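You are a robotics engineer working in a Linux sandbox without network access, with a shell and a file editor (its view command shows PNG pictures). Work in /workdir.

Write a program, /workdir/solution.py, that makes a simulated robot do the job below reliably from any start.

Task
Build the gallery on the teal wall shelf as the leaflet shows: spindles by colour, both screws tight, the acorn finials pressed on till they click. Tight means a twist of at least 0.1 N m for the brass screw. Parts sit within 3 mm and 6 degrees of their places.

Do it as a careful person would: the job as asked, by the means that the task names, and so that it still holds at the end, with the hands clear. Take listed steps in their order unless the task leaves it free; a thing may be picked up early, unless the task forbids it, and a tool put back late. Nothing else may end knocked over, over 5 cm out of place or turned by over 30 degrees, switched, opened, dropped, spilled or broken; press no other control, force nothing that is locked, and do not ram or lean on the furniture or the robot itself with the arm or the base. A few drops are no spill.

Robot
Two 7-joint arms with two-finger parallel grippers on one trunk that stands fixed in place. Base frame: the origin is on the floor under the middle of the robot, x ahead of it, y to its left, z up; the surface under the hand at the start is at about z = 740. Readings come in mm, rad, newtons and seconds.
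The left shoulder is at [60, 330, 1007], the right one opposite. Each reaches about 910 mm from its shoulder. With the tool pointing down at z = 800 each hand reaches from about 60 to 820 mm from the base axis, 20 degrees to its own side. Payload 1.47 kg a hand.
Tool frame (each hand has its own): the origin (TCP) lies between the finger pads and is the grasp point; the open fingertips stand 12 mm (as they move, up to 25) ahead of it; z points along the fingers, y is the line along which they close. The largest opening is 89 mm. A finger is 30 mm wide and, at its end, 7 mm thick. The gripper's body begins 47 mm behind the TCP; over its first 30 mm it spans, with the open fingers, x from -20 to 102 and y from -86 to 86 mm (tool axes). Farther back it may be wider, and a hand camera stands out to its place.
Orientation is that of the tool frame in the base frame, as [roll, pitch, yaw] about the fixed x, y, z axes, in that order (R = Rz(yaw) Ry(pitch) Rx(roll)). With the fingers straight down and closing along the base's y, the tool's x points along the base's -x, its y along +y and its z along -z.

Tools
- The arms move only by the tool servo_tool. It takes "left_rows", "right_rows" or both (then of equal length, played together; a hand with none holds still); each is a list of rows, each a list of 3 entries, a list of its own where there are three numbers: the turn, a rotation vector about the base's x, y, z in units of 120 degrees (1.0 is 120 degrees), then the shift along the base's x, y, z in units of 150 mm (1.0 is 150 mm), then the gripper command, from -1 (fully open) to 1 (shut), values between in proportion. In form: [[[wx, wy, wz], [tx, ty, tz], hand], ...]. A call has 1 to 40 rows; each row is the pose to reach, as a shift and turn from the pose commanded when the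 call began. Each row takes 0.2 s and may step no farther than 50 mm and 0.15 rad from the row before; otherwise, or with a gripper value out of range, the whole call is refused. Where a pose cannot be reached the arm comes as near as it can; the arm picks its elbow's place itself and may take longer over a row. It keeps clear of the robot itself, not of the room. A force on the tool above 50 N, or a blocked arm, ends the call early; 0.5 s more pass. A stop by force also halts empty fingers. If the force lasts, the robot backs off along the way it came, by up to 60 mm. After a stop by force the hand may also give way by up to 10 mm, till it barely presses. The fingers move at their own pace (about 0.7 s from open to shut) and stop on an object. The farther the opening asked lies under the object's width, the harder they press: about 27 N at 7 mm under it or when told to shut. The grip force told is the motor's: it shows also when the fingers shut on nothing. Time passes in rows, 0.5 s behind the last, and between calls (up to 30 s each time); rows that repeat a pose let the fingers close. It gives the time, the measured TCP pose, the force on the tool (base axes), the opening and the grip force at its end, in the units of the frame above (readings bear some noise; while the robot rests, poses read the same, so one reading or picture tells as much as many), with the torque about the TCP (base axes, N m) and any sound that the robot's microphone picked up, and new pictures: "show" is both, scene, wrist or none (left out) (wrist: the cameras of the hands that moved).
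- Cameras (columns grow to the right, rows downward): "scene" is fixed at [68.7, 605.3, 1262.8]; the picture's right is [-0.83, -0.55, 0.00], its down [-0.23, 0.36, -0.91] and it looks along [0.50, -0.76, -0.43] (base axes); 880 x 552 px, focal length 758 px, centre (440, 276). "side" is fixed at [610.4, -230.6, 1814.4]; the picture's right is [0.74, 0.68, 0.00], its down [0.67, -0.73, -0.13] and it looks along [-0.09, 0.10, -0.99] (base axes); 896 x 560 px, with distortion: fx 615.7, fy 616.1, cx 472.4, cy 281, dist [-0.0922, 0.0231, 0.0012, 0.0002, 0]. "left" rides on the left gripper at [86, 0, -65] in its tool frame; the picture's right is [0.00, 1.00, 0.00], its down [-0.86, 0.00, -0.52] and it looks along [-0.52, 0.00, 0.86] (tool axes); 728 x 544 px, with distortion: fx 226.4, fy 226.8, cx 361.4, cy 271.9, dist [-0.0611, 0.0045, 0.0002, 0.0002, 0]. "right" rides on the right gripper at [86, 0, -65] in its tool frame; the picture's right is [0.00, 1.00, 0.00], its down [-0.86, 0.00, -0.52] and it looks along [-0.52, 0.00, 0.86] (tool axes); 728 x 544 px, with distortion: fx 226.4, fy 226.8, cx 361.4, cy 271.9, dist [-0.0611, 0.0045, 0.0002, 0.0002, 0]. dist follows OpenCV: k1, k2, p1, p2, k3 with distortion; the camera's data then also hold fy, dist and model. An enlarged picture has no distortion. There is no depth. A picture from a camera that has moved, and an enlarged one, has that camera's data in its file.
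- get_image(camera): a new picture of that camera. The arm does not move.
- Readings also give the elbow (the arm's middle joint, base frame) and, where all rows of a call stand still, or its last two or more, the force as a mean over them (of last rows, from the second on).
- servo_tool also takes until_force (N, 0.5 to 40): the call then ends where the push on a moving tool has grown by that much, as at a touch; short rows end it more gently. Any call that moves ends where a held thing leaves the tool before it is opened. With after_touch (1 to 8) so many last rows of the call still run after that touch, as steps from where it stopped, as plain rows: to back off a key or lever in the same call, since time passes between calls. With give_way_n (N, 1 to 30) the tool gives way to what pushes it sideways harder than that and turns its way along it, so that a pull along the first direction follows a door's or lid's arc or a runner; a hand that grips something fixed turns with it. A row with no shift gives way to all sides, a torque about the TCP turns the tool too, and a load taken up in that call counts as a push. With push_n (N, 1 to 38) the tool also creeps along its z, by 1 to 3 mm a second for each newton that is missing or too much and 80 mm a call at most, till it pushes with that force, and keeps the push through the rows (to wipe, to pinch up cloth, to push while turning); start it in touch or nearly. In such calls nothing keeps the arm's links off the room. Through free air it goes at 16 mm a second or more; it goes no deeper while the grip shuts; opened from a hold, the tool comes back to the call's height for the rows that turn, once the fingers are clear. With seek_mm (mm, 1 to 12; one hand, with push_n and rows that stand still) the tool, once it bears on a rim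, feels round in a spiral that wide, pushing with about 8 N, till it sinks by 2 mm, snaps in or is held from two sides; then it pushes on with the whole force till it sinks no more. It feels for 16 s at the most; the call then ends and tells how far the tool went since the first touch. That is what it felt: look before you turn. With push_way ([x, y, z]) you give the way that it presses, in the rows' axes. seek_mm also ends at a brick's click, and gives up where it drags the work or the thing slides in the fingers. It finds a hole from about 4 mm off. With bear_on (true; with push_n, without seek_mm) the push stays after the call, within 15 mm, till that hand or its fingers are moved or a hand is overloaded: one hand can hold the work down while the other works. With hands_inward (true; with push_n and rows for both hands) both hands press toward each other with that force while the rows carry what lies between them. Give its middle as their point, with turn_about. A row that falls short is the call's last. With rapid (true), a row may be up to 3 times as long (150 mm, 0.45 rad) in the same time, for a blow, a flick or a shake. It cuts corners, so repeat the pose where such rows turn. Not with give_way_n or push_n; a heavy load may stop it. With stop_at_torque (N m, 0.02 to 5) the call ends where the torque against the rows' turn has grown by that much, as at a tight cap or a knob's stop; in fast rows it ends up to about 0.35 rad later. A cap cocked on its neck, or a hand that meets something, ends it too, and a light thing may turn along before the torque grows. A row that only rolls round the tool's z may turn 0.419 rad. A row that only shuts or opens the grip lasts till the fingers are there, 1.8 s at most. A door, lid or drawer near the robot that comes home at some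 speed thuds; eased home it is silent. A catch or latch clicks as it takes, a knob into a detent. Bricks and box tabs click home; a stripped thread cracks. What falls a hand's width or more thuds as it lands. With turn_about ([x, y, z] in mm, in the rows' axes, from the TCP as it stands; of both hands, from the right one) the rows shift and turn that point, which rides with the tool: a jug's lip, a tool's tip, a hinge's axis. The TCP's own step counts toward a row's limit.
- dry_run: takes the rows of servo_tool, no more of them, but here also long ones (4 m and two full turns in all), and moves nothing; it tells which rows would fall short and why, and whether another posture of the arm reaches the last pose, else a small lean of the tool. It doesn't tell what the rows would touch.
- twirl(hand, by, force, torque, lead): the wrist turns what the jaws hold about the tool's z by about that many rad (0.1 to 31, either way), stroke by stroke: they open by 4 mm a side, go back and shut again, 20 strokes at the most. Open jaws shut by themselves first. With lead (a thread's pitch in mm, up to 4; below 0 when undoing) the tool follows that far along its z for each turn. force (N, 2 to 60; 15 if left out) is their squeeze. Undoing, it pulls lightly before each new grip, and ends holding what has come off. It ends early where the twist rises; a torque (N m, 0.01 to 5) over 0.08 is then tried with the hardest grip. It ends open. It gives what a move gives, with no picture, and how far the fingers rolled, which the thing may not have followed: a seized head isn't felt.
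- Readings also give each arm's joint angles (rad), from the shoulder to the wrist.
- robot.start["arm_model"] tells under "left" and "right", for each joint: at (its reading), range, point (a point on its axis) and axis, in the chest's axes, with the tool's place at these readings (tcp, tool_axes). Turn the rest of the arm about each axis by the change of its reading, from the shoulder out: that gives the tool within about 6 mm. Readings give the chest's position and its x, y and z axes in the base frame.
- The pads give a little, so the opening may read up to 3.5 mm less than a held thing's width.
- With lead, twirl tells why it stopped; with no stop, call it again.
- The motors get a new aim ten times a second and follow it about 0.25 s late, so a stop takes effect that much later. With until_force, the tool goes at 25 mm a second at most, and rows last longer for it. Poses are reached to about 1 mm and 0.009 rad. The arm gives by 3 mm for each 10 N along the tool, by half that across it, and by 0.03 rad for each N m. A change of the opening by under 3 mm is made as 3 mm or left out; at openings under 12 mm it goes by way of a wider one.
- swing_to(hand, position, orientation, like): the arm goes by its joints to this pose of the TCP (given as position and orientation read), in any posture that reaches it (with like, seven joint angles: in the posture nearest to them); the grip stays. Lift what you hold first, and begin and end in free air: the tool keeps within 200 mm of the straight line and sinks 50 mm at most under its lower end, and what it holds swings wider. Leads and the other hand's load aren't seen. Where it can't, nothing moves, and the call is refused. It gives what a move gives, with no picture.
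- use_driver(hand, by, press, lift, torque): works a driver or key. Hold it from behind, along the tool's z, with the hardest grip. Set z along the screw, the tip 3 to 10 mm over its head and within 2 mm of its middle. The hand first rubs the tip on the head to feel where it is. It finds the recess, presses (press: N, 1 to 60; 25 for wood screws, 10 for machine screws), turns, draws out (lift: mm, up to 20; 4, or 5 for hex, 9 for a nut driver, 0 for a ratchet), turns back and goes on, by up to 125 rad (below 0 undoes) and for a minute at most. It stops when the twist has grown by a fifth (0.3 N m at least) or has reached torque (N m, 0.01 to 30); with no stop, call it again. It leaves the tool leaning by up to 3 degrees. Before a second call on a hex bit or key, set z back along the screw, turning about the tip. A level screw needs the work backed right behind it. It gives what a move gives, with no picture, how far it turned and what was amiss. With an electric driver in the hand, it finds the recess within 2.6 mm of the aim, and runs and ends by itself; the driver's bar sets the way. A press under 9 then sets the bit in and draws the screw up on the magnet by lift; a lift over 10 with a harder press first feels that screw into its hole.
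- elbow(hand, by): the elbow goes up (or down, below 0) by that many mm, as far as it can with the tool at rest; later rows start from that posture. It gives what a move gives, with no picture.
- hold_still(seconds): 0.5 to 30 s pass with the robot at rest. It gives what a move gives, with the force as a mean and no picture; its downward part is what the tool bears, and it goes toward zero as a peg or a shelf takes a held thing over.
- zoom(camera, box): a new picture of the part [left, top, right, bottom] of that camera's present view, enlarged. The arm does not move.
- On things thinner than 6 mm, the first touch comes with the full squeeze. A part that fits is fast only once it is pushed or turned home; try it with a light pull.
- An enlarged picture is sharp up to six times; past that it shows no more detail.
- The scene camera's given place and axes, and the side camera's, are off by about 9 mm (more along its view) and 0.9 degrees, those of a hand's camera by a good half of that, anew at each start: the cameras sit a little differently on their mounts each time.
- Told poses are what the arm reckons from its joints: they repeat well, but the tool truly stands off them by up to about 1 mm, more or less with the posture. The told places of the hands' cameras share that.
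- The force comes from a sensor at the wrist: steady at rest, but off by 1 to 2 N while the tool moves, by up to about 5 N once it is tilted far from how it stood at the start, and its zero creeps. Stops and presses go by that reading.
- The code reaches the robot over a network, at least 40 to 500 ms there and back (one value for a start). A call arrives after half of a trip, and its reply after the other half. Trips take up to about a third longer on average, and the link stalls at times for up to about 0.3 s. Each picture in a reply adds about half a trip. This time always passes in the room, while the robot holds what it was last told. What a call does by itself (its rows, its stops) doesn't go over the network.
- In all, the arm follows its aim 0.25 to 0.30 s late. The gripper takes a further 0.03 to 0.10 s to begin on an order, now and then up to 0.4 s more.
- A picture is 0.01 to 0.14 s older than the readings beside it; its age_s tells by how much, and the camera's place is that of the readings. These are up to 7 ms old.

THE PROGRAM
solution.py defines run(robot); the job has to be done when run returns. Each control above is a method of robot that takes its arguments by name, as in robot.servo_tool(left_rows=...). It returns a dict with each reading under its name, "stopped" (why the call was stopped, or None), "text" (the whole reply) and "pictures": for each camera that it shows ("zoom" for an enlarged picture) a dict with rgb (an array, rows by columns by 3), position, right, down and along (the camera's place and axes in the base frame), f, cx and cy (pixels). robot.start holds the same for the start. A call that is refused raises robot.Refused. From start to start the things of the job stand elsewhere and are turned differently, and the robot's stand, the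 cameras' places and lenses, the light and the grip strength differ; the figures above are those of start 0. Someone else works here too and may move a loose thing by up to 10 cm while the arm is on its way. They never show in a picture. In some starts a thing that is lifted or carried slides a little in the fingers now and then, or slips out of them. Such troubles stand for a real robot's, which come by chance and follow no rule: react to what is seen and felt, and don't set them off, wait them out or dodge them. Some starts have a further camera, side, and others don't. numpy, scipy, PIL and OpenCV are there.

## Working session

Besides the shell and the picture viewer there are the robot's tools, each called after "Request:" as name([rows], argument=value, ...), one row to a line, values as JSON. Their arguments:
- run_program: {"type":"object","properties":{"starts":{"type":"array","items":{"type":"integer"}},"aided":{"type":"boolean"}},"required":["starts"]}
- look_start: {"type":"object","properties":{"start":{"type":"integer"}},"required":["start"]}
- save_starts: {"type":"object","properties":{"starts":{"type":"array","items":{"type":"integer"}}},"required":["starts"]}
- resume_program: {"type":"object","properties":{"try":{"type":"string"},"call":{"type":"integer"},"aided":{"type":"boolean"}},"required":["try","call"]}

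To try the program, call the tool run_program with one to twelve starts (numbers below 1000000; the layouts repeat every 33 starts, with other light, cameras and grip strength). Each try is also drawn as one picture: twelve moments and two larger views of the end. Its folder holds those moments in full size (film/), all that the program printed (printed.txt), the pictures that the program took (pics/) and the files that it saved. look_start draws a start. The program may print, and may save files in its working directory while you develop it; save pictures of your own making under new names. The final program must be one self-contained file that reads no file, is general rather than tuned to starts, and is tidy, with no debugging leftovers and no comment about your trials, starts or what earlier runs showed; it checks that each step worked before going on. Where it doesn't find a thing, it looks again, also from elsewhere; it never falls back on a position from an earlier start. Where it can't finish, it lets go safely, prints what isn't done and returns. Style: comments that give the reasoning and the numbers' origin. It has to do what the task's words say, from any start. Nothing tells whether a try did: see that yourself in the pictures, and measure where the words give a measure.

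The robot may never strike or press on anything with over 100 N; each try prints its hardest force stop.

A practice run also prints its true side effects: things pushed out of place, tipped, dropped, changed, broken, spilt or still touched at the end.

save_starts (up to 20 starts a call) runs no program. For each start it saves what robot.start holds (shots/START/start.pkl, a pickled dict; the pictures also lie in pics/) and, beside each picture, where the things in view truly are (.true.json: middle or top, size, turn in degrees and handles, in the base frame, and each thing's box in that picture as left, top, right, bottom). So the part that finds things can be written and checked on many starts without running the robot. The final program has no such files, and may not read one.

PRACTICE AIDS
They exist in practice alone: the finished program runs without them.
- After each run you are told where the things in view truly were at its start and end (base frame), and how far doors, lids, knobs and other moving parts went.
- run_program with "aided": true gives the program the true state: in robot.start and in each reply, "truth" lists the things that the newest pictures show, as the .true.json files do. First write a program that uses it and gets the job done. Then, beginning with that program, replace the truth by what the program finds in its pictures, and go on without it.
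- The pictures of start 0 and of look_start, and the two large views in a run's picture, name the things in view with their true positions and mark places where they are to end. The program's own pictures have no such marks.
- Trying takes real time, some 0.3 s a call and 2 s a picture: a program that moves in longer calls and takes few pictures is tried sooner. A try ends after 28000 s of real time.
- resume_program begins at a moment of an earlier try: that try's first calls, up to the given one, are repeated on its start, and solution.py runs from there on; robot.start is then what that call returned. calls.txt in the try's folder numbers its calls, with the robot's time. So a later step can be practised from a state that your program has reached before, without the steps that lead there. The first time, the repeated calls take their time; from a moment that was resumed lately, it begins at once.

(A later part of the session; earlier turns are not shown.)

```bash
cd /workdir; cat src/h_job.py
```

```text
# ---------------------------------------------------------------------------------------------
# Looking, taking and putting
# ---------------------------------------------------------------------------------------------

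ALONG_X = np.array([-20, 0, 20, 160, 180, 200]) * DEG  # hand yaws that lay the picture's long side along the board
# The pushes in N that end a descent. The arm's lag adds some 10 N, and the fingers hold 20 N by friction.
PUSH = {POST: 10, FERRULE: 6, SPINDLE: 10, RAIL: 10, SCREW: 8, FINIAL: 5}
FINIAL_PRESS = 18  # N; a finial clicks at 13 to 15
SEATED = 1.5  # a part that stops short by more than this stands on the rim; the lowest rim is 3 mm high


def tool_for(seat_pose, shape, held, tool):
    """The pose nearest to `tool` that has the held part at the seat."""
    part = tool @ held
    axis = np.cross(part[:3, 2], seat_pose[:3, 2])
    part = turned(part, unit(axis) * angle_between(part[:3, 2], seat_pose[:3, 2]), part[:3, 3])
    if shape.profile is None:
        period = 2 * np.pi / len(HOLDS[shape][0].faces)
        twist = azimuth((inverse(part) @ seat_pose)[:, 0])
        part = part @ frame(rz((twist + period / 2) % period - period / 2))
    return frame(part[:3, :3], seat_pose[:3, 3]) @ inverse(held)


def furthest_move(shape, a, b):
    """How far the part's outline lies apart at two poses; a turned part may spin."""
    points = shape.points * ((1, 1, 1) if shape.profile is None else (0, 0, 1))
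    return float(np.linalg.norm(apply(a, points) - apply(b, points), axis=1).max())


def measure_held(view, shape, held, slides):
    """The held part's pose in the tool frame; `slides` are the ways, in that frame, that it may have slid."""
    tool, found = view.tool, []
    for slide in [np.zeros(3)] + [way * (1, 0, 1) * far for way in slides for far in (2, 4, 6, 8, 10)]:
        pose = fit(shape, tool @ shifted(held, slide), [view], (0.7, 0.4, 0.7, 0.01, 0.03, 0.01), axes=tool[:3, :3])
        found.append((agreement(shape, pose, [view])[0] - 0.06 * slide.any(), pose))
    _, pose = max(found, key=lambda option: option[0])
    log('held', np.array([f[0] for f in found]), apply(inverse(tool) @ pose, shape.middle) - apply(held, shape.middle), turn_between(held, inverse(tool) @ pose) / DEG)
    return inverse(tool) @ pose


def feel_in(arm, goal, force, tries=10):
    """Lowers the tool to the goal; where its load lands on the rim, it tries again a little to the side.

    The fits are closer than the arm's repeatability of some 0.4 mm. Gives how far short it ended.
    """
    for k in range(tries):
        aside = shifted(goal, 0.3 * np.sqrt(k) * rz(2.4 * k) @ EX)  # a sunflower pattern covers the spot evenly
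        if k:
            arm.line(shifted(aside, (arm.pose[2, 3] - goal[2, 3] + 1.5) * UP))
        arm.line(shifted(aside, -(2 + 0.4 * force) * UP), 2, until_force=force)
        short = arm.pose[2, 3] - goal[2, 3]
        log('peck', k, arm.pose[:3, 3] - goal[:3, 3], arm.value('wrist_force'))
        if short < SEATED:
            break
    return short


class Bench:
    """The two arms and what they know of the place."""

    def __init__(self, robot):
        self.left, self.right = self.arms = [Arm(robot, "left"), Arm(robot, "right")]
        self.world, self.steps = None, []
        self.focus = np.array([560, -80, 770.0])  # the place last worked at

    # ----- looking

    def survey(self, arm, solids):
        """Four pictures from above that cover this arm's half of the board and the table around it."""
        views = []
        for x, y in ((-110, 70), (90, 70), (90, 340), (-110, 340)):
            centre = apply(self.world.shelf, (x, arm.side * y, -SHELF_HEIGHT))
            arm.look_from_above(centre, 340, solids, yaws=ALONG_X)
            views.append(arm.look_at(centre, 175))
        arm.park(solids)
        return views

    def get_ready(self):
        ground = unknown_ground()
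        self.left.park(ground)
        self.right.look_from_above(np.array([520, -80, 770.0]), 370, ground, yaws=ALONG_X)
        shelf = find_shelf(self.right.look_at(np.array([560, -80, 770.0]), 420))
        self.world = world = World(calibrate(self.right, shelf))
        views = self.survey(self.right, ground)
        self.left.mount.offset = world.shelf[:3, 3] - calibrate(self.left, world.shelf)[:3, 3]
        views += self.survey(self.left, ground)
        world.find_board(views)
        world.find_long(RAILS, views, world.shelf[:3, 3], 400)
        world.find_long(DRIVERS, views, world.shelf[:3, 3], 400)
        world.find_long(LEAFLETS, views, apply(world.shelf, (330, 0, 0)), 200)
        world.find_small(views)
        self.steps = leaflet_steps(world.shelf)

    def make_way_for(self, arm):
        (self.left if arm is self.right else self.right).park(self.world.solids())

    def arm_for(self, point):
        arm = min(self.arms, key=lambda arm: np.linalg.norm(arm.shoulder - point))
        self.make_way_for(arm)
        return arm

    def look_about(self, place, height):
        """Takes in what lies about that place."""
        arm = self.arm_for(place)
        arm.look_from_above(place, height, self.world.solids())
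        view = arm.look_at(place, 0.55 * height)
        self.world.observe([view])
        return view

    def search(self, kind, wanted, near, height):
        """Looks the table over patch by patch, the nearest first, until so many of that kind are known."""
        world, views = self.world, []
        patches = [apply(world.shelf, (x, y, -SHELF_HEIGHT)) for x in (-160, 0, 170) for y in range(-450, 451, 180)]
        for patch in [near] + sorted(patches, key=lambda patch: np.linalg.norm(patch - near)):
            with contextlib.suppress(Trouble):
                views.append(self.look_about(patch, height))
                if kind in LONG_KINDS:
                    world.find_long(kind, views, world.shelf[:3, 3], 400)
            log('search', kind.name, patch, len(world.loose(kind)))
            if len(world.loose(kind)) >= wanted:
                return

    def inspect(self, errand):
        """Looks at the errand's part from above, where it may have been moved; gives it and a close picture."""
        arm, world, place = errand.arm, self.world, errand.thing.middle
        arm.look_from_above(place, 210, world.solids(), near=errand.q_pick)
        world.observe([arm.look_at(place, NUDGE)])
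        thing = min(world.loose(errand.thing.kind), key=lambda t: np.linalg.norm(t.middle - place), default=None)
        if thing is None or np.linalg.norm(thing.middle - place) > 30:
            raise Trouble(f"the {errand.thing.kind.name} is not where it was")
        thing.set_aside = errand.thing.set_aside
        view = arm.look_at(thing.middle, thing.shape.radius + 10)
        world.judge(thing, [view])
        log('inspect', thing.kind.name, thing.middle, thing.pose[:3, 2], np.array(thing.debug), 'moved', thing.middle - place)
        return thing, view

    def measure_seat(self, view, seat, hiding=Solids()):
        """The seat's pose as this picture shows it, from the shelf and from what the part will touch there."""
        built = [(t.shape, t.pose) for t in self.world.things if t.seat not in (None, seat)]
        points = apply(seat.pose, seat.kind.shape.points)
        built.append((SHELF, self.world.shelf))
        touched = [shape.solids.moved(pose).distance(points).min() < 2 for shape, pose in built]
        others = sum((shape.solids.moved(pose) for (shape, pose), it in zip(built, touched) if not it), hiding)
        group, error = Group(list(itertools.compress(built, touched))), np.eye(4)
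        for reach in (3.5, 1.5):
            error = fit(group, error, [view], (1.5, 1.5, 0.3, 0.002, 0.002, 0.004), reach, others=others, pivot=seat.rim)
        log('seat', np.array(agreement(group, error, [view], others)), apply(error, seat.rim) - seat.rim, turn_between(np.eye(4), error) * 1e3)
        return error @ seat.pose

    # ----- taking a part

    def approach(self, arm, thing, seats, from_above):
        """Brings the open fingers over the part and measures it from there; gives the errand to go by."""
        world = self.world
        for _ in range(3):
            errand = plan([arm], thing, seats, world)
            if errand is None:
                raise Trouble(f"no grip on the {thing.kind.name} has room")
            log('plan', arm.name, type(errand.hold).__name__, '%.1f' % errand.cost, errand.pick[:3, 3], yt(errand.pick), errand.opening, '->', errand.seat.pose[:3, 3], yt(errand.place))
            above = shifted(errand.pick, (thing.top + 15 - fingertip_height(errand.pick, errand.opening)) * UP)
            arm.set_grip(errand.opening)
            arm.go_over(above, errand.q_pick, world.solids())
            view, before = arm.look_at(thing.middle, thing.shape.radius + 10), thing.pose
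            others = world.solids(thing).near(thing.middle, 150)
            thing.pose = fit(thing.shape, before, [from_above, view], (2, 2, 0.7, 0.05, 0.05, 0.1), others=others)
            share = agreement(thing.shape, thing.pose, [view], others, 0.6)[0]
            log('approach', thing.middle, thing.pose[:3, 2], share, furthest_move(thing.shape, before, thing.pose))
            if share < 0.5:
                raise Trouble(f"the {thing.kind.name} is not under the fingers")
            if furthest_move(thing.shape, before, thing.pose) < 2:
                break
        errand.pick = shifted(errand.pick, (thing.middle - apply(before, thing.shape.middle)) * (1, 1, 0))
        return errand

    def pick(self, errand):
        """Shuts the fingers on the part and notes how it lies in them."""
        arm, thing, above = errand.arm, errand.thing, errand.arm.aimed
        if arm.line(errand.pick, 8, until_force=4):
            if arm.pose[2, 3] - errand.pick[2, 3] > 2.5:
                arm.move(above)
                raise Trouble(f"the fingers met something at the {thing.kind.name}")
            arm.rise(0.7)
        arm.set_grip(0)
        if abs(arm.opening - errand.hold.width) > 3:
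            arm.set_grip(errand.opening)
            arm.move(above)
            raise Trouble(f"the fingers did not get the {thing.kind.name}")
        held = inverse(arm.pose) @ thing.pose
        if (errand.place @ held)[:3, 2] @ errand.seat.pose[:3, 2] < 0:  # a ferrule goes in either end up
            held = held @ frame(ry(np.pi), FERRULE_HEIGHT * UP)
        log('picked', held[:3, 3], held[:3, 2], arm.value('wrist_force'))
        errand.pick, errand.held = arm.pose, errand.hold.squared(thing.shape, held)
        arm.load = apply(errand.held, thing.shape.points)
        self.world.things.remove(thing)

    @contextlib.contextmanager
    def holding(self, things, seats, shunned=()):
        """Takes up the handiest of the things; if it is still in the hand afterwards, it goes back where it was.

        Places in `shunned` have given trouble, so what lies there comes last.
        """
        def seats_for(thing):
            return [seat for seat in seats if seat.kind is thing.kind]

        def cost(errand):
            setbacks = sum(np.linalg.norm(errand.thing.middle - place) < 15 for place in shunned)
            return errand.cost - 3 * errand.thing.set_aside + 4 * setbacks

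        errand = min(filter(None, (plan(self.arms, t, seats_for(t), self.world) for t in things)), key=cost, default=None)
        if errand is None:
            raise Trouble("no part can be gripped")
        self.focus = errand.thing.middle
        self.make_way_for(errand.arm)
        thing, view = self.inspect(errand)
        errand = self.approach(errand.arm, thing, seats_for(thing), view)
        self.pick(errand)
        try:
            errand.arm.rise(40, 10)
            yield errand
        finally:
            if errand.held is not None:
                self.put_back(errand)

    # ----- putting it down

    def let_go(self, errand, pose):
        arm, thing = errand.arm, errand.thing
        arm.load, errand.held, thing.pose = np.zeros((0, 3)), None, pose
        self.world.things.append(thing)
        arm.set_grip(errand.hold.width + 2 * SLACK)
        arm.rise(thing.top + 15 - fingertip_height(arm.pose, arm.opening))

    def put_back(self, errand):
        """Takes the part back to where it came from or, if it has slipped out, looks where it fell."""
        arm = errand.arm
        with contextlib.suppress(Trouble):
            arm.rise(30)
        if len(arm.load):
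            with contextlib.suppress(Trouble):
                arm.go_over(shifted(errand.pick, 40 * UP), errand.q_pick, self.world.solids())
        if len(arm.load):
            arm.move(shifted(errand.pick, (SPINDLE_PIN + 3) * UP), 6)
            feel_in(arm, errand.pick, 3, tries=6 if errand.thing.shape is SPINDLE else 1)  # the rack has holes too
            return self.let_go(errand, arm.pose @ errand.held)
        self.focus = np.r_[arm.pose[:2, 3], self.world.board_top]
        arm.set_grip(FULL_OPENING / 2)
        self.look_about(self.focus, 260)

    def set_aside(self, errand):
        arm = errand.arm
        arm.go_over(shifted(errand.place, 25 * UP), errand.q_place, self.world.solids())
        arm.line(shifted(errand.place, -1 * UP), 5, until_force=3)
        errand.thing.set_aside = True
        self.let_go(errand, arm.pose @ errand.held)

    def line_up(self, errand, seen=None):
        """Measures part and seat in one picture, twice, closing in. Gives the tool's goal and the seat's pose."""
        arm, seat, shape = errand.arm, errand.seat, errand.thing.shape
        slides = [-errand.pick[2, :3]] + [-arm.pose[2, :3]] * (angle_between(errand.pick[2, :3], arm.pose[2, :3]) > 0.3)
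        for gap in (4, 2):
            view = arm.look(np.vstack([apply(arm.pose @ errand.held, shape.points), seat.rim + circle(45, 8)]))
            log('settled', arm.pose[:3, 3] - arm.aimed[:3, 3], turn_between(arm.aimed, arm.pose) * 1e3)
            errand.held = measure_held(view, shape, errand.held, slides)
            if shape is not RAIL or seen is None:  # once the rail is over its seat, it hides it
                seen = self.measure_seat(view, seat, shape.solids.grown(0.5).moved(view.tool @ errand.held))
            goal = tool_for(seen, shape, errand.held, arm.aimed)
            arm.move(shifted(goal, (seat.entry + gap) * UP), 6)
        return goal, seen

    def insert(self, errand):
        arm, seat, shape, seen = errand.arm, errand.seat, errand.thing.shape, None
        goal = tool_for(seat.pose, shape, errand.held, errand.place)
        in_front = 40 * self.world.shelf[:3, 0] * (shape is RAIL)
        arm.go_over(shifted(goal, (seat.entry + 20) * UP - in_front), errand.q_place, self.world.solids())
        clicks = arm.clicks
        for _ in range(3):
            goal, seen = self.line_up(errand, seen)
            if shape is FINIAL:  # its socket is a millimetre wider all round than the screw's head
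                arm.line(shifted(goal, -3 * UP), 2, until_force=PUSH[shape])
                if arm.clicks == clicks:
                    arm.press(FINIAL_PRESS)
                break
            short = feel_in(arm, goal, PUSH[shape])
            if short < SEATED:
                break
            arm.rise(seat.entry + 6 - short)
        else:
            raise Trouble(f"the {seat.kind.name} does not go in")
        log('INSERTED', seat.kind.name, (arm.pose @ errand.held)[:3, 3] - seen[:3, 3], arm.value('wrist_force'), arm.reply.get('heard'))
        seat.thing, errand.thing.seat, seat.fast = errand.thing, seat, shape is FINIAL and arm.clicks > clicks
        self.let_go(errand, seat.pose)
        self.is_seated(seat, arm.look(np.vstack([errand.thing.core, seat.rim + circle(35, 8)])))

    def is_seated(self, seat, view):
        """Whether the picture shows the seat's part in its place."""
        shape, others = seat.kind.shape, self.world.solids(seat.thing).near(seat.rim, 200)
        seen = self.measure_seat(view, seat, seat.thing.solids.grown(0.5))
        others = others.moved(seen @ inverse(seat.pose))
        pose = fit(shape, seen, [view], (0.7, 0.7, 1, 0.03, 0.03, 0.03), others=others)
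        share, length = agreement(shape, pose, [view], others)
        log('SEATED?', seat.kind.name, '%.2f %.0f' % (share, length), apply(pose, shape.middle) - apply(seen, shape.middle), turn_between(seen, pose) / DEG)
        return share > 0.6 and furthest_move(shape, seen, pose) < 2.5
```

```bash
cd /workdir; cat src/i_screws.py src/j_run.py src/e_calib.py; cat dev/hooks.py dev/main.py
```

```text
# ---------------------------------------------------------------------------------------------
# The screws: run down by the fingers, tightened with the screwdriver
# ---------------------------------------------------------------------------------------------
# On the 11 mm head the fingers slip at 0.1 to 0.13 N m, too near the twist asked for. The driver
# cannot be gripped from behind as it lies, nor reached so over the far screws. It is held across
# its handle instead and swung like a spanner, for the last part of a turn.

HEAD = SCREW_LENGTH - SHANK
FINGER_TWIST = 0.07  # N m; a screw that runs free takes under 0.04
DRIVER_TWIST = 0.15  # N m; the 0.1 that is asked for, and 0.05 for the noise of two readings
HOVER = 40.0  # with the driver's tip this far over a head, the camera sees the two apart
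BLADES = 12 * DEG  # the driver rests on one of its handle's flats, with the blades at this angle to the vertical
PLAY = 3 * DEG  # from being in line with the slots, the blades turn this far before they bear


def over_screw(arm, head):
    """The fingers pointing down at the head, tilted only as far as reach demands, the last joint mid-range."""
    for tilt in np.arange(0, 8.1, 0.5) * DEG:
        axes = tool_axes(azimuth(head - arm.shoulder), tilt)
        q, _ = arm.posture(frame(axes, head - (finger_tip(19) + 8) * axes[:, 2]))
        if q is not None and q[3] > STRETCHED + 0.15:
            q = np.r_[q[:6], 0]
            return arm.forward(q)[0] @ frame(origin=8 * UP), q
    raise Trouble("a screw is out of reach")


def run_down(bench, seat):
    """Twirls a screw down with the fingertips until they slip on its head."""
    arm, solids = bench.arm_for(seat.rim), bench.world.solids()
    pose, q = over_screw(arm, seat.rim)
    arm.set_grip(23)
    arm.travel(*arm.raised(pose, q, pose[2, 3] + 20), solids)
    # The head has to be on the tool's axis, and the pads begin 1.3 mm above the fingertips, which must
    # therefore skim the rail. A picture gives the one, a touch the other.
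    view = arm.look_at(seat.rim, 35)
    pose = shifted(pose, bench.measure_seat(view, Seat(FINIALS, frame(origin=seat.rim), HEAD))[:3, 3] - seat.rim)
    arm.move(shifted(pose, 5 * UP))
    if not arm.line(shifted(pose, -5 * UP), 2, until_force=2.5) or arm.pose[2, 3] > pose[2, 3] + 3:
        raise Trouble("the fingertips did not find the rail")
    log('touch', arm.pose[:3, 3] - pose[:3, 3], yt(pose))
    pose[2, 3] = arm.pose[2, 3]

    def roll(to, height, **options):
        start, end = inverse(pose) @ arm.aimed, shifted(pose, height * UP)
        count = int(abs(to - azimuth(start[:, 0])) / 0.35) + 2
        places = np.linspace(arm.aimed[:3, 3], end[:3, 3], count)
        angles = np.linspace(azimuth(start[:, 0]), to, count)
        return arm.servo([frame(pose[:3, :3] @ rz(a), place) for a, place in zip(angles, places)][1:], **options)

    def stroke(half, heights, **options):
        """One stroke of the fingers; tells whether the twist ended it."""
        arm.line(frame(pose[:3, :3] @ rz(azimuth((inverse(pose) @ arm.aimed)[:, 0])), pose[:3, 3] + heights[0] * UP))
        roll(-half, heights[0])
        arm.set_grip(0)
        gripped = abs(arm.opening - HOLDS[SCREW][0].width) < 2
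        stopped = gripped and roll(half, heights[1], **options) and "torque" in arm.reply["stopped"]
        log('stroke', gripped, stopped, arm.opening, yaws_of(arm, seat))
        arm.set_grip(23)
        return stopped

    # Six turns of the 1 mm thread make nine strokes, in each of which the head sinks by 0.64 mm.
    down = any(stroke(2.0, (0.9, 0.3), stop_at_torque=FINGER_TWIST) and stroke(0.6, (0.3, 0.2), stop_at_torque=FINGER_TWIST)
               for _ in range(16))
    if down:
        stroke(1.2, (0.2, 0.1))  # a stop by torque springs back, so the last stroke has none
        seat.pose[2, 3] = seat.rim[2] - SHANK
    arm.rise(25)
    if not down:
        raise Trouble("a screw does not run down")


def find_cross(view, seat, others):
    """The middle of the top of a screw's head, and the azimuth of its cross."""
    guesses = [shifted(seat.pose, way) for way in np.vstack([np.zeros(3), circle(1.5, 6), circle(3, 10)])]
    poses = [fit(SCREW, guess, [view], (1, 1, 0.1, 0.005, 0.005, 0.01), 1.2, others=others, pivot=seat.rim) for guess in guesses]
    share, pose = max(((agreement(SCREW, pose, [view], others, 0.25)[0], pose) for pose in poses), key=lambda f: f[0])
    log('head', share, pose[:3, 3] - seat.pose[:3, 3])
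    if share < 0.6:
        raise Trouble("a screw's head is not down on the rail")
    top = apply(pose, SCREW_LENGTH * UP)
    # The four slots notch the head's flat top out to a radius of 3.5 mm; the driver may hide one of them.
    slots, face = (np.mean([sample(view.lab, view.project(top + circle(r, 96))[None])[0] for r in radii], 0)
                   for radii in ((3.1, 3.35), (4.0, 4.2)))
    quarters = np.sort(np.linalg.norm(slots - face, axis=1).reshape(4, -1), 0)[:3].mean(0)
    return top, np.angle(quarters @ np.exp(2j * np.pi * np.arange(24) / 24)) / 4


def measure_driver(view, held, blades, head):
    """The upright driver's pose in the tool frame. It pivots between the pads, so its tip is looked for."""
    pose, found = view.tool @ held, []
    mistakable = drum(5.5, (-5, 5)).moved(frame(origin=view.onto(view.project(head[None]), pose[2, 3])[0]))
    plan = Plan([view], pose[:3, 3], 32, 0.2, skip=mistakable)
    for pivot in np.arange(-10, 10.1, 2):
        score, tip = plan.slide(DRIVER_TIP, pose @ frame(rz(blades), pivot * EX), 2.2, pieces=100)
        tip = fit(DRIVER_TIP, tip, [view], (0.4, 0.4, 0.01, 1e-3, 1e-3, 1e-3), 0.8)
        found.append((score * agreement(DRIVER_TIP, tip, [view], tolerance=0.2)[0] - 0.002 * abs(pivot), tip[:3, 3]))
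    tip = max(found, key=lambda option: option[0])[1]
    log('driver', '%.2f' % max(f[0] for f in found), apply(inverse(view.tool), tip), np.array([f[0] for f in found]))
    grip = apply(pose, np.mean(HOLDS[DRIVER][0].zone) * UP)
    return inverse(view.tool) @ frame(turn(np.cross(pose[:3, 2], unit(grip - tip))) @ pose[:3, :3], tip)


def plan_swing(arm, held, top, flanks, solids):
    """The easiest swing that takes the blades through one of the azimuths `flanks`.

    Gives the driver's azimuth at its start, its size, and the arm's posture to start from.
    """
    best = np.inf, None
    for (before, beyond, price), flank in itertools.product(((18, 22, 0), (12, 18, 1), (8, 14, 2.5), (25, 12, 3)), flanks):
        start, size = flank + before * DEG, (before + beyond) * DEG
        poses = [frame(rz(angle), top) @ inverse(held) for angle in np.linspace(start, start - size, 5)]
        postures, tried = arm.postures(poses[0]), []
        costs = price + arm.strain(postures) + 0.1 * np.linalg.norm(postures - arm.joints, axis=1)
        for cost, q in sorted(zip(costs, postures), key=lambda option: option[0]):
            if cost < best[0] and all(np.abs(q - other).max() > 0.3 for other in tried):
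                tried.append(q)
                path = [q]
                for a, b in zip(poses, poses[1:]):
                    path.append(None if path[-1] is None else arm.follow(a, b, path[-1]))
                if all(q is not None and q[3] > STRETCHED + 0.2 and arm.link_room(q, solids) > 0 for q in path):
                    cost += np.ptp(arm.strain(path)) + 0.5 * np.linalg.norm(np.diff(path, axis=0), axis=1).sum()
                    best = min(best, (cost, (start, size, q)), key=lambda option: option[0])
    if best[1] is None:
        raise Trouble("the arm has no room to swing the screwdriver")
    log('swing', '%.1f %.0f %.0f' % (best[0], best[1][0] / DEG, best[1][1] / DEG), best[1][2])
    return best[1]


def tighten(bench, errand, seat):
    """Turns a finger-tight screw on with the driver, which the errand's hand holds, until it feels the twist."""
    arm, solids = errand.arm, bench.world.solids()
    rail = next(thing for thing in bench.world.things if thing.kind is RAILS)

    def with_tip_at(point, angle):
        return frame(rz(angle), point) @ inverse(errand.held)

    def look_from_start(top, flanks, blades):
        angle, size, q = plan_swing(arm, errand.held, top, flanks, solids)
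        arm.go_over(with_tip_at(top + HOVER * UP, angle), q, solids, insist=True)
        view = arm.look(np.vstack([apply(arm.pose @ errand.held, [(0, 0, 0), (0, 0, 118)]), top + circle(25, 8)]))
        top, cross = find_cross(view, seat, rail.solids + DRIVER.solids.moved(view.tool @ errand.held))
        errand.held = measure_driver(view, errand.held, blades, top)
        log('CROSS', cross / DEG, yaws_of(arm, seat))
        return angle, size, top, cross

    def swing(by, **options):
        """Swings about the tip and gives the twist at rest; in motion the reading is up to 0.1 N m off."""
        start, count = arm.aimed, int(abs(by) / 0.05) + 1
        tip = (start @ errand.held)[:3, 3]
        arm.servo([turned(start, by * share * UP, tip) for share in np.arange(1, count + 1) / count], **options)
        log('swung', arm.reply['stopped'], (arm.pose @ errand.held)[:3, 3] - top)
        arm.call("hold_still", seconds=1.5)
        log('twist', arm.value('ft_torque'), arm.value('wrist_force'))
        return arm.value("ft_torque")[2]

    _, _, top, cross = look_from_start(seat.rim + HEAD * UP, np.arange(12) * 30 * DEG, BLADES)
    for blades in BLADES + np.array([0, 0, 30, -30, 15, -15, 45]) * DEG:  # the handle may have rolled to another flat
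        angle, size, top, cross = look_from_start(top, cross - blades - PLAY + np.arange(4) * np.pi / 2, blades)
        arm.move(with_tip_at(top + 4 * UP, angle), 6)
        arm.line(with_tip_at(top - 12 * UP, angle), 2, until_force=4)
        log('tip at', (arm.pose @ errand.held)[:3, 3] - top)
        arm.line(shifted(arm.aimed, -4 * UP))  # the arm's give makes this 6 N, which keeps the tip in the recess
        # A tip that still bore on the slots would lift the gallery, whose posts stand loose in the shelf.
        # Five degrees back it is free in its play, which also gives the sensor's zero.
        twist = swing(-size, stop_at_torque=0.5) - swing(5 * DEG)
        arm.rise(15, 3)
        log('TWIST', twist, yaws_of(arm, seat))
        if twist > DRIVER_TWIST:
            seat.fast = True
            return arm.rise(HOVER - 15)
    raise Trouble("the screwdriver does not get a screw tight")


# ---------------------------------------------------------------------------------------------
# The job
# ---------------------------------------------------------------------------------------------

PATIENCE = 8  # setbacks in one step before the job is given up


def persist(bench, still_to_do, do):
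    """Calls `do` with what is still to do until nothing is. After a setback the world is looked at anew."""
    setbacks = []
    while still_to_do():
        checkpoint(bench)
        try:
            do(still_to_do(), setbacks)
        except Trouble as trouble:
            log('TROUBLE', trouble)
            print(f"Setback: {trouble}")
            setbacks.append(bench.focus)
            if len(setbacks) >= PATIENCE:
                raise
            for arm in bench.arms:
                arm.aim = arm.told_pose


def fetch(bench, seats, setbacks):
    """Brings one part to one of these seats, or a step nearer to it."""
    world, kinds = bench.world, list(dict.fromkeys(seat.kind for seat in seats))
    if not any(world.loose(kind) for kind in kinds):
        bench.search(kinds[0], 1, bench.focus, 220 + 40 * (len(setbacks) % 3))
    with bench.holding([thing for kind in kinds for thing in world.loose(kind)], seats, setbacks) as errand:
        if errand.seat.entry:
            bench.insert(errand)
        else:
            bench.set_aside(errand)


def use_driver(bench, seats, setbacks):
    if not bench.world.loose(DRIVERS):
        bench.search(DRIVERS, 1, bench.focus, 300)
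    tips = [Seat(DRIVERS, frame(origin=seat.rim + UP), HEAD) for seat in seats]
    with bench.holding(bench.world.loose(DRIVERS), tips[:1]) as errand:
        for seat in seats:
            tighten(bench, errand, seat)


def press_home(bench, seat):
    """Presses on the tip of a finial that slid in the fingers before it clicked."""
    tip = apply(seat.pose, FINIAL.high * UP)
    arm, solids = bench.arm_for(tip), bench.world.solids()
    pose, q = over_screw(arm, tip)
    arm.set_grip(35)
    arm.travel(*arm.raised(pose, q, pose[2, 3] + 20), solids)
    shift = bench.measure_seat(arm.look_at(seat.rim, 45), seat, seat.thing.solids.grown(0.5))[:3, 3] - seat.pose[:3, 3]
    clicks = arm.clicks
    arm.set_grip(0)
    arm.move(shifted(pose, shift + 10 * UP))
    arm.line(shifted(pose, shift - 3 * UP), 2, until_force=4)
    log('tip touched', arm.pose[:3, 3] - pose[:3, 3] - shift)
    arm.press(30)
    log('pressed', arm.pose[:3, 3] - pose[:3, 3] - shift, arm.value('wrist_force'), arm.reply.get('heard'))
    seat.fast = arm.clicks > clicks
    arm.rise(20)
    arm.set_grip(35)
    bench.is_seated(seat, arm.look_at(seat.rim + 10 * UP, 45))
    if not seat.fast:
        raise Trouble("a finial does not click")


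def is_down(seat):
    return seat.pose[2, 3] < seat.rim[2] - SHANK + 0.5


def build(bench):
    for step in bench.steps:
        persist(bench, lambda: [seat for seat in step if seat.thing is None], functools.partial(fetch, bench))
        if step[0].kind is SCREWS:
            persist(bench, lambda: [seat for seat in step if not is_down(seat)], lambda seats, _: run_down(bench, seats[0]))
            with contextlib.suppress(Trouble):  # finger-tight is about the twist asked for, so the job goes on
                persist(bench, lambda: [seat for seat in step if not seat.fast], functools.partial(use_driver, bench))
        if step[0].kind is FINIALS:
            persist(bench, lambda: [seat for seat in step if not seat.fast], lambda seats, _: press_home(bench, seats[0]))
    checkpoint(bench)


# ---------------------------------------------------------------------------------------------
# Finding the shelf and calibrating on it
# ---------------------------------------------------------------------------------------------

TEAL = (-0.73, 0.07, 0.0), (0.25, 0.2, 1.5)


def unknown_ground(top=TABLE_GUESS + 120):
    """Stands in for the table and all that is on it while nothing has been seen yet."""
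    return box((250, 1500), (-1500, 1500), (top - 200, top))


def find_shelf(view):
    """A first pose of the shelf: the largest teal patch, then the best place for its edges there."""
    height = TABLE_GUESS + BOARD_THICKNESS + SHELF_HEIGHT
    plan = Plan([view], (view.eye[0] + 100, view.eye[1], height), 500, 4)
    patches = blobs(plan.likeness(TEAL) > 0.2)
    if not patches or len(patches[0]) * plan.step ** 2 < 15000:  # its top face is 35000 square mm
        return None
    (x, y), (a, b), angle = cv2.minAreaRect(plan.grid[tuple(patches[0].T)][:, :2].astype(np.float32))
    plan = Plan([view], (x, y, height), 290, 1.5)
    guesses = [frame(rz(angle * DEG + (a > b) * np.pi / 2 + flip + twist), (x, y, height)) @ frame(origin=(-32, 0, 0))
               for flip in (0, np.pi) for twist in np.arange(-6, 6.1, 1) * DEG]
    score, pose = plan.search(SHELF, guesses, 60, pieces=200)[0]
    return pose if score > 0.25 else None


def leaning_pose(arm, tip, back, solids):
    """The most upright pose, and its posture, whose z axis points at `tip` from `back` mm away."""
    yaw = azimuth(tip - arm.shoulder)
    for tilt in np.arange(0, 41, 5) * DEG:
        axes = tool_axes(yaw, tilt)
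        pose = frame(axes, tip - back * axes[:, 2])
        q, _ = arm.posture(pose)
        if q is not None and q[3] > STRETCHED + 0.3 and arm.link_room(q, solids) > 0:
            return pose, q
    raise Trouble(f"the shelf is out of the {arm.name} hand's reach")


def fingertip_height(pose, opening):
    """The height of the fingers' lowest point, for one pose or many."""
    x, y, z, height = np.moveaxis(pose[..., 2, :], -1, 0)
    sideways = (FINGER_HALF_WIDTH - FINGER_CORNER) * np.abs(x) + (opening / 2 + 7) * np.abs(y)
    return height + (finger_tip(opening) - FINGER_CORNER) * z - FINGER_CORNER - sideways


def sightings(views, shelf):
    """For each view that shows the shelf well: the view, points of the shelf's edges, and their pixels."""
    pivot, found = shelf[:3, 3], []
    guesses = [turned(shelf, twist * UP, pivot) @ frame(origin=(0, 0, lift))
               for twist in np.arange(-3, 3.1, 1) * DEG for lift in (-7, 0, 7)]
    for view in views:
        _, pose = Plan([view], pivot, 270, 1.2).search(SHELF, guesses, 35, pieces=200)[0]
        for reach in (4, 2):
            pose = fit(SHELF, pose, [view], (10, 10, 10, 0.03, 0.03, 0.03), reach)
        share, length = agreement(SHELF, pose, [view])
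        if share > 0.6 and length > 400:
            points = view.outline(SHELF, pose)[0][::5]
            found.append((view, apply(inverse(pose), points), view.project(points)))
    return found


def solve_mount(rolled, others, shelf):
    """Fits the camera's correction and the shelf's place to sightings of the shelf.

    The `rolled` ones differ by a roll of the hand only, so they share the arm's error. They leave
    two things open: the camera's place along the tool, which the shelf's given height settles, and
    its turn about the tool, which the `others` settle; each of those has an error of its own.
    """
    mount, pivot = rolled[0][0].mount, shelf[:3, 3]
    spread = np.r_[6, 6, 6, 0.012, 0.012, 0.012, 20, 20, 0.05, np.tile([0.7, 0.7, 0.7, 0.002, 0.002, 0.002], len(others))]

    def misfit(state):
        x = state * spread
        mount.correction = frame(turn(x[3:6]), x[:3])
        errors = np.vstack([np.zeros((len(rolled), 6)), x[9:].reshape(-1, 6)])
        pose, parts = placed(x), [state]
        for (view, points, pixels), error in zip(rolled + others, errors):
            seen = view.project(apply(shifted(turned(pose, error[3:], view.eye), error[:3]), points))
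            parts.append((seen - pixels).ravel() * 4 / np.sqrt(len(points)))  # a whole fit is good to 1/4 px
        return np.concatenate(parts)

    def placed(x):
        return shifted(turned(shelf, x[8] * UP, pivot), np.r_[x[6:8], 0])

    state = least_squares(misfit, np.zeros(len(spread))).x
    if np.sum(misfit(state) ** 2) > 400:
        raise Trouble("the calibration does not fit its own pictures")
    return placed(state * spread)


def calibrate(arm, shelf):
    """Calibrates a hand's camera on the shelf and gives the shelf's pose as this arm reckons it.

    Rolling the last joint alone swings the camera round the tool's axis and leaves the rest of the
    arm, and so its error, as it is. A touch with the fingertips adds the height.
    """
    ground = unknown_ground(shelf[2, 3] + 75)
    nearer_end = np.sign((arm.shoulder - shelf[:3, 3]) @ shelf[:3, 1])
    _, q = leaning_pose(arm, apply(shelf, (10, 66 * nearer_end, 0)), 150, ground)
    rolls, views = [-2.3, -0.77, 0.77, 2.3], []
    for roll in rolls[::1 if arm.joints[6] < 0 else -1]:
        q = np.r_[q[:6], roll]
        pose = arm.forward(q)[0]
        arm.swing(q) if views else arm.travel(pose, q, ground, margin=5)
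        views.append(arm.look(apply(shelf, SHELF.points * (1.3, 1.15, 1))))
    rolled = sightings(views, shelf)
    if len(rolled) < 3:
        raise Trouble("the shelf was not seen well enough to calibrate on it")
    shelf = solve_mount(rolled, [], shelf)

    # Between the holes and the backboard the top face is flat, and no loose part can stand there.
    arm.grip = 20.0
    pose, q = leaning_pose(arm, apply(shelf, (28, 66 * nearer_end, 0)), 25, Solids())
    pose = shifted(pose, (shelf[2, 3] - fingertip_height(pose, arm.grip)) * UP)
    high, q = arm.raised(pose, q, pose[2, 3] + 110)
    arm.travel(high, q, ground, margin=5)
    arm.move(shifted(pose, 14 * UP))
    if not arm.line(shifted(pose, -14 * UP), 3, until_force=3):
        raise Trouble("the fingertips did not find the shelf's top")
    shelf = shifted(shelf, (fingertip_height(arm.pose, arm.opening) - shelf[2, 3]) * UP)
    arm.grip = FULL_OPENING
    arm.move(high)

    views = []
    for end in (-0.6 * nearer_end, nearer_end):
        arm.look_from_above(apply(shelf, (-20, 150 * end, 0)), 270, ground)
        views.append(arm.look(apply(shelf, SHELF.points * (1.2, 1.1, 1))))
    return solve_mount(rolled, sightings(views, shelf), shelf)
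import pickle as _pk, time as _time
_LOG=open('log.txt','w',buffering=1);_N=[0];_CALLS=[0];_ROBOT=[None];_T=[0.];_TRUTH=[None]
np.set_printoptions(precision=2,suppress=True,linewidth=200)
def log(*a): print(f'[{_CALLS[0]:3d} {_T[0]:6.1f}]',*a,file=_LOG)
_vi=View.__init__
def _view_init(self,picture,arm):
    _vi(self,picture,arm);self.n=_N[0];_N[0]+=1
    pic={k:v for k,v in picture.items() if k!='rgb'}
    _pk.dump(dict(jpg=cv2.imencode('.webp',picture['rgb'],[cv2.IMWRITE_WEBP_QUALITY,101])[1],pic=pic,name=arm.name,tool=arm.told_pose,opening=arm.opening,correction=arm.mount.correction,offset=arm.mount.offset,gains=arm.mount.gains,camera=arm.camera,truth=arm.reading.get('truth'),call=_CALLS[0]),open(f'v{self.n:03d}.pkl','wb'))
    log('view',self.n,arm.name,'f',round(self.f))
View.__init__=_view_init
_call=Arm.call
def _logged_call(self,control,**a):
    _CALLS[0]+=1;c0=_time.process_time()
    try: r=_call(self,control,**a)
    except Trouble as e:
        _CALLS[0]-=isinstance(e,Refusal);log('  REFUSED',control,e);raise
    _T[0]=self.reading['t'];_TRUTH[0]=r.get('truth',_TRUTH[0])
    if control not in('zoom','hold_still'):
        R=self.told_pose
        rows=a.get(self.name+'_rows')
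        extra=[l for l in r['text'].split('\n') if not l.startswith(('t:','left_','right_','chest','left joints','right joints','stopped'))]
        if len(extra)>4: extra=extra[-4:]
        log('  ',self.name[0],control,len(rows) if rows else '',{k:v for k,v in a.items() if k not in('hand','position','orientation','like','left_rows','right_rows')} or '','p',self.pose[:3,3].round(1),'yaw %.0f tilt %.0f'%(azimuth(np.cross(R[:3,1],-UP))/DEG,np.arctan2(R[2,0],-R[2,2])/DEG),'w',self.opening,self.value('grasp_force'),'F',self.value('wrist_force'),'T',self.value('ft_torque'),'q',self.joints,(r['stopped'] or '')[:90],extra or '')
    return r
Arm.call=_logged_call
def yt(p): return 'yaw %.0f tilt %.0f'%(azimuth(np.cross(p[:3,1],-UP))/DEG,np.arctan2(p[2,0],-p[2,2])/DEG)
def checkpoint(job):
    w=job.world;seats=[s for st in job.steps for s in st]
    d=dict(shelf=w.shelf,board=w.board,things=[(t.kind.name,t.pose,t.merit,t.set_aside,seats.index(t.seat) if t.seat else None) for t in w.things],
      arms=[(a.mount.correction,a.mount.offset,a.mount.gains,a.aim,a.grip,a.lens,a.camera,a.shoulder) for a in job.arms],calls=_CALLS[0],n=_N[0],extra=[(s.fast,s.pose) for s in seats])
    _pk.dump(d,open(f'cp{_CALLS[0]:04d}.pkl','wb'));log('CHECKPOINT',_CALLS[0],sum(s.thing is not None for s in seats),'cpu %.0f'%_time.process_time())
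def restore(robot,f):
    d=_pk.load(open(f,'rb'));job=Bench.__new__(Bench);job.arms=[];job.focus=d['shelf'][:3,3]
    for name,v in zip(('left','right'),d['arms']):
        a=Arm.__new__(Arm);a.robot,a.name,a.side=robot,name,1 if name=='left' else -1
        a.mount=Mount(v[2]);a.mount.correction,a.mount.offset=v[:2];a.aim,a.grip,a.lens,a.camera,a.shoulder=v[3:];a.load=np.zeros((0,3));a.reading={};a.clicks=0;job.arms.append(a)
    job.left,job.right=job.arms;job.world=w=World(d['shelf']);w.board=d['board'];job.steps=leaflet_steps(w.shelf);seats=[s for st in job.steps for s in st]
    K={k.name:k for k in SMALL_KINDS+LONG_KINDS}
    for n,p,m,sa,si in d['things']:
        t=Thing(K[n],p);t.merit,t.set_aside=m,sa;w.things.append(t)
        if si is not None: t.seat=seats[si];t.seat.thing=t
    for s,x in zip(seats,d['extra']):
        if isinstance(x,tuple): s.fast,s.pose=x
        if s.thing: s.thing.pose=s.pose
    _CALLS[0]=d['calls'];_N[0]=d['n']
    for a in job.arms: a.call('hold_still',seconds=0.5)
    return job
def log_thing(t,length,colour): t.debug=t.share,length,colour

def yaws_of(arm,seat):
    if _TRUTH[0] is None: return ''
    arm.look_at(seat.rim,20)
    return [(t['name'][:2],int(t['centre'][2]),int(t['yaw'])) for t in _TRUTH[0] if ('screw' in t['name'] or 'post' in t['name']) and abs(t['centre'][1]-seat.rim[1])<20 and abs(t['centre'][0]-seat.rim[0])<20]
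def experiment(bench,errand,goal,seen): return goal,seen
def run(robot):
    job=Bench(robot)
    try:
        job.get_ready();build(job)
    except Trouble as t:
        log('FAILED',t);print('FAILED',t)
    except Exception:
        import traceback;log('CRASH',traceback.format_exc());print(traceback.format_exc()[-600:])
```

```bash
cd /workdir; cat dev/t_obs.py dev/ld.py dev/t_col.py dev/t_plan.py dev/t_sw.py dev/lg.sh dev/res.sh dev/x_res.py; ls runs | tail -30; du -sh runs; df -h . | tail -1
```

```text
"""Detector on all wide views of a batch against truth."""
from ld import *
import sys,re,time,os
from multiprocessing import Pool
KINDS={k.name:k for k in SMALL_KINDS+LONG_KINDS}
NAME={'china ferrule':'ferrule','square post':'post','brass screw':'screw','acorn finial':'finial','oak gallery rail':'rail'}
def world_at(run,call):
    cps=sorted(glob.glob(f'/workdir/runs/{run}/cp*.pkl'));f=[c for c in cps if int(c[-8:-4])<=call] or cps[:1]
    d=pickle.load(open(f[-1],'rb'));w=World(d['shelf']);w.board=d['board'];steps=leaflet_steps(w.shelf);seats=[s for st in steps for s in st]
    for n,p,m,sa,si in d['things']:
        t=Thing(KINDS[n],p);t.merit,t.set_aside=m,sa;w.things.append(t)
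        if si is not None: t.seat=seats[si];t.seat.thing=t
    w.steps=steps;w.cp=d
    return w
def wide_views(run):
    txt=open(f'/workdir/runs/{run}/log.txt').read();first=int(re.search(r'CHECKPOINT (\d+)',txt)[1])
    out=[]
    for m in re.finditer(r'\[ *(\d+) +[0-9.]+\] view (\d+) \w+ f (\d+)\n((?:.*\n){0,2})',txt):
        if int(m[1])>first and int(m[3])<480 and not re.search('settled|approach|seat|head',m[4]): out.append((int(m[1]),int(m[2])))
    return out
def one(a):
    run,call,n=a;w=world_at(run,call);v=load(run,n)
    if v.eye[2]<930 or v.pose[2,2]>-0.8: return []
    w.things=[t for t in w.things if t.seat or t.kind in LONG_KINDS];k=len(w.things)
    lib.SURE=0.5;w.find_small([v]);found=w.things[k:];res=[];used=set()
    built=sum((t.solids.grown(6) for t in w.things[:k] if t.seat),Solids())
    for t in v.truth:
        name=NAME.get(t['name'],t['name']);c=np.array(t['centre'],float)
        if name=='rail' or built.distance(c[None])[0]<0: continue
        m=[f for f in found if np.linalg.norm(f.middle-c)<14];used|={id(f) for f in m}
        if not v.shows(c+circle(18,6),5).all() or (v.hand+w.solids(*found).grown(-1)).hide(c+circle(6,6)+6*UP,v.eye).any(): continue
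        res.append((run,call,n,name,c,m[0].kind.name if m else None,m[0].merit if m else 0,m[0].debug if m else None,np.linalg.norm(m[0].middle-c) if m else 0))
    res+=[(run,call,n,None,f.middle,f.kind.name,f.merit,f.debug,0) for f in found if id(f) not in used]
    return res
if __name__=='__main__':
    jobs=[(r,c,n) for p in sys.argv[2:] for r in sorted(os.path.basename(x) for x in glob.glob(f'/workdir/runs/{p}')) for c,n in wide_views(r)[::int(sys.argv[1])]]
    t0=time.time();R=sum(Pool(2).map(one,jobs,1),[]);pickle.dump(R,open('/tmp/obs.pkl','wb'));print(len(jobs),'views %.0fs'%(time.time()-t0))
    for k in SMALL_KINDS:
        r=[x for x in R if x[3]==k.name];ok=[x for x in r if x[5]==k.name];m=np.array([x[6] for x in ok])
        fp=[x for x in R if x[5]==k.name and x[3]!=k.name]
        print(f'{k.name:15s} n {len(r):3d} missed {len(r)-len(ok):3d} <2: {(m<2).sum():3d} med {np.median(m):.1f} off>4: {sum(x[8]>4 for x in ok)} | false {len(fp)} >2: {sum(x[6]>2 for x in fp)}')
import pickle,glob,types,cv2,numpy as np
import lib
from lib import *
np.set_printoptions(precision=2,suppress=True,linewidth=200)
@functools.lru_cache(None)
def gains_of(i,name): return white_balance(pickle.load(open(f'/workdir/shots/{i}/start.pkl','rb'))['pictures'][name]['rgb'])
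def load(run,n):
    d=pickle.load(open(f'/workdir/runs/{run}/v{n:03d}.pkl','rb'))
    m=Mount(d['gains'] if 'gains' in d else gains_of(int(run.split('start')[1]),d['name']));m.correction,m.offset=d['correction'],d['offset']
    arm=types.SimpleNamespace(mount=m,told_pose=d['tool'],opening=d['opening'],camera=d['camera'] if 'camera' in d else inverse(d['tool'])@camera_pose(d['pic']))
    v=View(dict(d['pic'],rgb=cv2.imdecode(d['jpg'],1)),arm);v.truth=d['truth'];v.name=d['name'];v.n=n
    return v
def draw(v,items,im=None):
    im=v.rgb.copy() if im is None else im
    for it in items:
        shape,pose=it[:2];col=it[2] if len(it)>2 else (255,0,0)
        P,T,_=v.outline(shape,pose)
        for a,b in zip(v.project(P-T*.3),v.project(P+T*.3)): cv2.line(im,tuple((a*16).astype(int).tolist()),tuple((b*16).astype(int).tolist()),col,1,cv2.LINE_AA,4)
    return im
def shelf_of(run): return pickle.load(open(f'/workdir/runs/{run}/shelf.pkl','rb'))
SV=[7,8,9,10,17,18,19,20]
def mosaic(views,shelf,z,xr=(-260,300),yr=(-540,540),step=0.6):
    X,Y=np.meshgrid(np.arange(xr[1],xr[0],-step),np.arange(yr[1],yr[0],-step),indexing='ij')
    G=apply(shelf,np.stack([X,Y,0*X+z],-1));best=np.full(X.shape,1e9);out=np.zeros(X.shape+(3,),np.uint8)
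    for v in views:
        d=np.linalg.norm((G-v.eye)[...,:2],axis=-1);px=v.project(G);d[~v.shows(G)|(px[...,1]>470)]+=1e9
        m=d<best;out[m]=sample(v.rgb,px)[m];best=np.minimum(best,d)
    return out
def gridded(im,xr,yr,step,every=50):
    im=im.copy()
    for x in range(-1000,1000,every):
        r=int((xr[1]-x)/step)
        if 0<=r<im.shape[0]: im[r,::3]=(255,0,255);cv2.putText(im,str(x),(2,r-2),0,.4,(255,0,255))
        c=int((yr[1]-x)/step)
        if 0<=c<im.shape[1]: im[::3,c]=(255,0,255);cv2.putText(im,str(x),(c+2,12),0,.4,(255,0,255))
    return im
from t_obs import *
def col(a):
    run,call,n=a;w=world_at(run,call);v=load(run,n)
    if v.eye[2]<930 or v.pose[2,2]>-0.8: return []
    w.things=[t for t in w.things if t.seat or t.kind in LONG_KINDS];res=[]
    built=sum((t.solids.grown(6) for t in w.things if t.seat),Solids())
    for t in v.truth:
        name=NAME.get(t['name'],t['name']);c=np.array(t['centre'],float)
        if name=='rail' or built.distance(c[None])[0]<0: continue
        if not v.shows(c+circle(18,6),5).all() or (v.hand+w.solids().grown(-1)).hide(c+circle(6,6)+6*UP,v.eye).any(): continue
        k=KINDS[name];k2=Kind(k.name,k.shape,None,1,{});k2.rests=k.rests
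        th=w.identify(v,v.project(c),[k2])
        if th is None or th.share<0.8 or np.linalg.norm(th.middle-c)>5: res.append((run,call,n,name,None,None));continue
        res.append((run,call,n,name,th.pose,th.share))
    return res
if __name__=='__main__':
    jobs=[(r,c,n) for r in sorted(os.path.basename(x) for x in glob.glob(f'/workdir/runs/023_*')) for c,n in wide_views(r)]
    R=sum(Pool(2).map(col,jobs,1),[]);pickle.dump(R,open('/workdir/runs/col.pkl','wb'))
    for k in SMALL_KINDS: r=[x for x in R if x[3]==k.name];print(k.name,len(r),'no fit',sum(x[4] is None for x in r))
from mkworld import *
for i in sys.argv[1:]:
    w=world_of('009_start'+i);arms=arms_of(int(i));print('start',i,w.shelf[:3,3]);T=0;out=[]
    for step in leaflet_steps(w.shelf):
        for k in dict.fromkeys(s.kind for s in step):
            for t in w.loose(k):
                t0=time.time();free=[s for s in step if s.kind is k and s.thing is None];e=plan(arms,t,free,w);T+=time.time()-t0
                head=f'  {k.name:14s} {(t.middle-w.shelf[:3,3]).round()} tilt {np.arccos(t.pose[2,2])/DEG:3.0f}'
                if e is not None and not e.seat.entry:
                    print(head,'RELAY',e.arm.name[0],'%.1f'%e.cost,type(e.hold).__name__,yt(e.pick),'open',e.opening,'->',(e.seat.pose[:3,3]-w.shelf[:3,3]).round(),yt(e.place))
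                    t.pose=e.seat.pose;t.set_aside=True;e=plan(arms,t,free,w);head='      then'
                if e is None or not e.seat.entry:
                    print(head,'NO PLAN');s=[s for s in step if s.kind is k and s.thing is None][0]
                else:
                    s=e.seat
                    if len(sys.argv)==2 or e.cost>4.5: print(head,e.arm.name[0],'%.1f'%e.cost,yt(e.pick),'open',e.opening,'->',(s.pose[1,3]-w.shelf[1,3]).round(),yt(e.place),e.q_pick,e.q_place)
                s.thing=t;t.seat=s;t.pose=s.pose
    print('  time %.0f'%T)
from mkworld import *
L,R=arms_of(14)
def heldfor(lean):
    ax=np.array([np.sin(lean),0,-np.cos(lean)]);return frame(np.stack([np.cross(EY,ax),EY,ax],1),np.array([0,0,10])-155*ax)
ground=unknown_ground(880)
def best(arm,held,top,a0,size):
    poses=[frame(rz(a),top)@inverse(held) for a in np.linspace(a0,a0-size,5)]
    Q=arm.postures(poses[2]);out=np.inf,None
    if not len(Q): return out
    Q=Q[np.argsort(arm.strain(Q))];tried=[]
    for q in Q:
        if any(np.abs(q-t).max()<0.4 for t in tried): continue
        tried.append(q)
        if len(tried)>14: break
        P={2:q}
        for i,j in((2,1),(1,0),(2,3),(3,4)):
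            P[j]=None if P[i] is None else arm.follow(poses[i],poses[j],P[i])
        if all(p is not None and p[3]>STRETCHED+0.2 and arm.link_room(p,ground)>0 for p in P.values()):
            path=np.array([P[i] for i in range(5)]);c=arm.strain(path).max()+0.5*np.linalg.norm(np.diff(path,axis=0),axis=1).sum()
            if c<out[0]: out=c,path
    return out
for lean in map(float,sys.argv[1:]):
  held=heldfor(lean*DEG)
  for top in [(707,207),(707,159),(707,57),(657,207),(607,207),(557,207),(608,57),(557,7),(707,-63),(707,-263),(557,-263),(557,-63)]:
    row=''
    for a in range(-180,180,10):
        top3=np.r_[top,859.];p=frame(rz(a*DEG),top3)@inverse(held)
        c,_=best(R,held,top3,a*DEG,40*DEG);row+='.' if c==np.inf else str(min(int(c),9))
    print(lean,top,row)
#!/bin/bash
# lg.sh RUN FROMCALL [TOCALL] [all]
awk -v a=${2:-0} -v b=${3:-99999} '{s=substr($0,2);n=s+0; if(substr($0,1,1)=="["&&n>=a&&n<=b)print}' /workdir/runs/$1/log.txt | sed 's/ q \[[^]]*\]//; s/np.float64//g; s/  */ /g; s/\[ /[/g; s/\(\.[0-9][0-9]\)[0-9][0-9]*/\1/g; s/stopped in row \([0-9]*\) ([a-z]* hand): /STOP\1 /; s/the force on the tool changed by[^[]*/force /; s/servo_tool/sv/; s/^\[\([0-9]*\) [0-9.]*\]/\1/' | if [ -z "$4" ]; then grep -v -E " sv [0-9]+ p.*\] *$|swing_to.*\] *$| view [0-9]"; else cat; fi | cut -c1-${W:-220}
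#!/bin/bash
# res.sh RUN CALL [extra dev files]
cd /workdir; echo "RESUME='/workdir/runs/$1/cp$(printf %04d $2).pkl'" > dev/x_cp.py; shift; shift; python3 build.py dev/hooks.py dev/x_res.py dev/x_cp.py "$@"
def run(robot):
    job=restore(robot,RESUME)
    try: build(job)
    except Trouble as t:
        log('FAILED',t);print('FAILED',t)
    except Exception:
        import traceback;log('CRASH',traceback.format_exc());print(traceback.format_exc()[-600:])
010_start9
011_start14
011_start9
012_start10
012_start14
012_start7
012_start9
013_start14
014_start14
015_start14
016_start14
017_start14
018_start14
019_start14
020_start14
021_start14
022_start14
023_start0
023_start10
023_start11
023_start13
023_start2
023_start3
023_start4
023_start5
023_start6
023_start7
023_start8
023_start9
col.pkl
4.0G	runs
/dev/vda        252G  5.5G   76G   7% /
```

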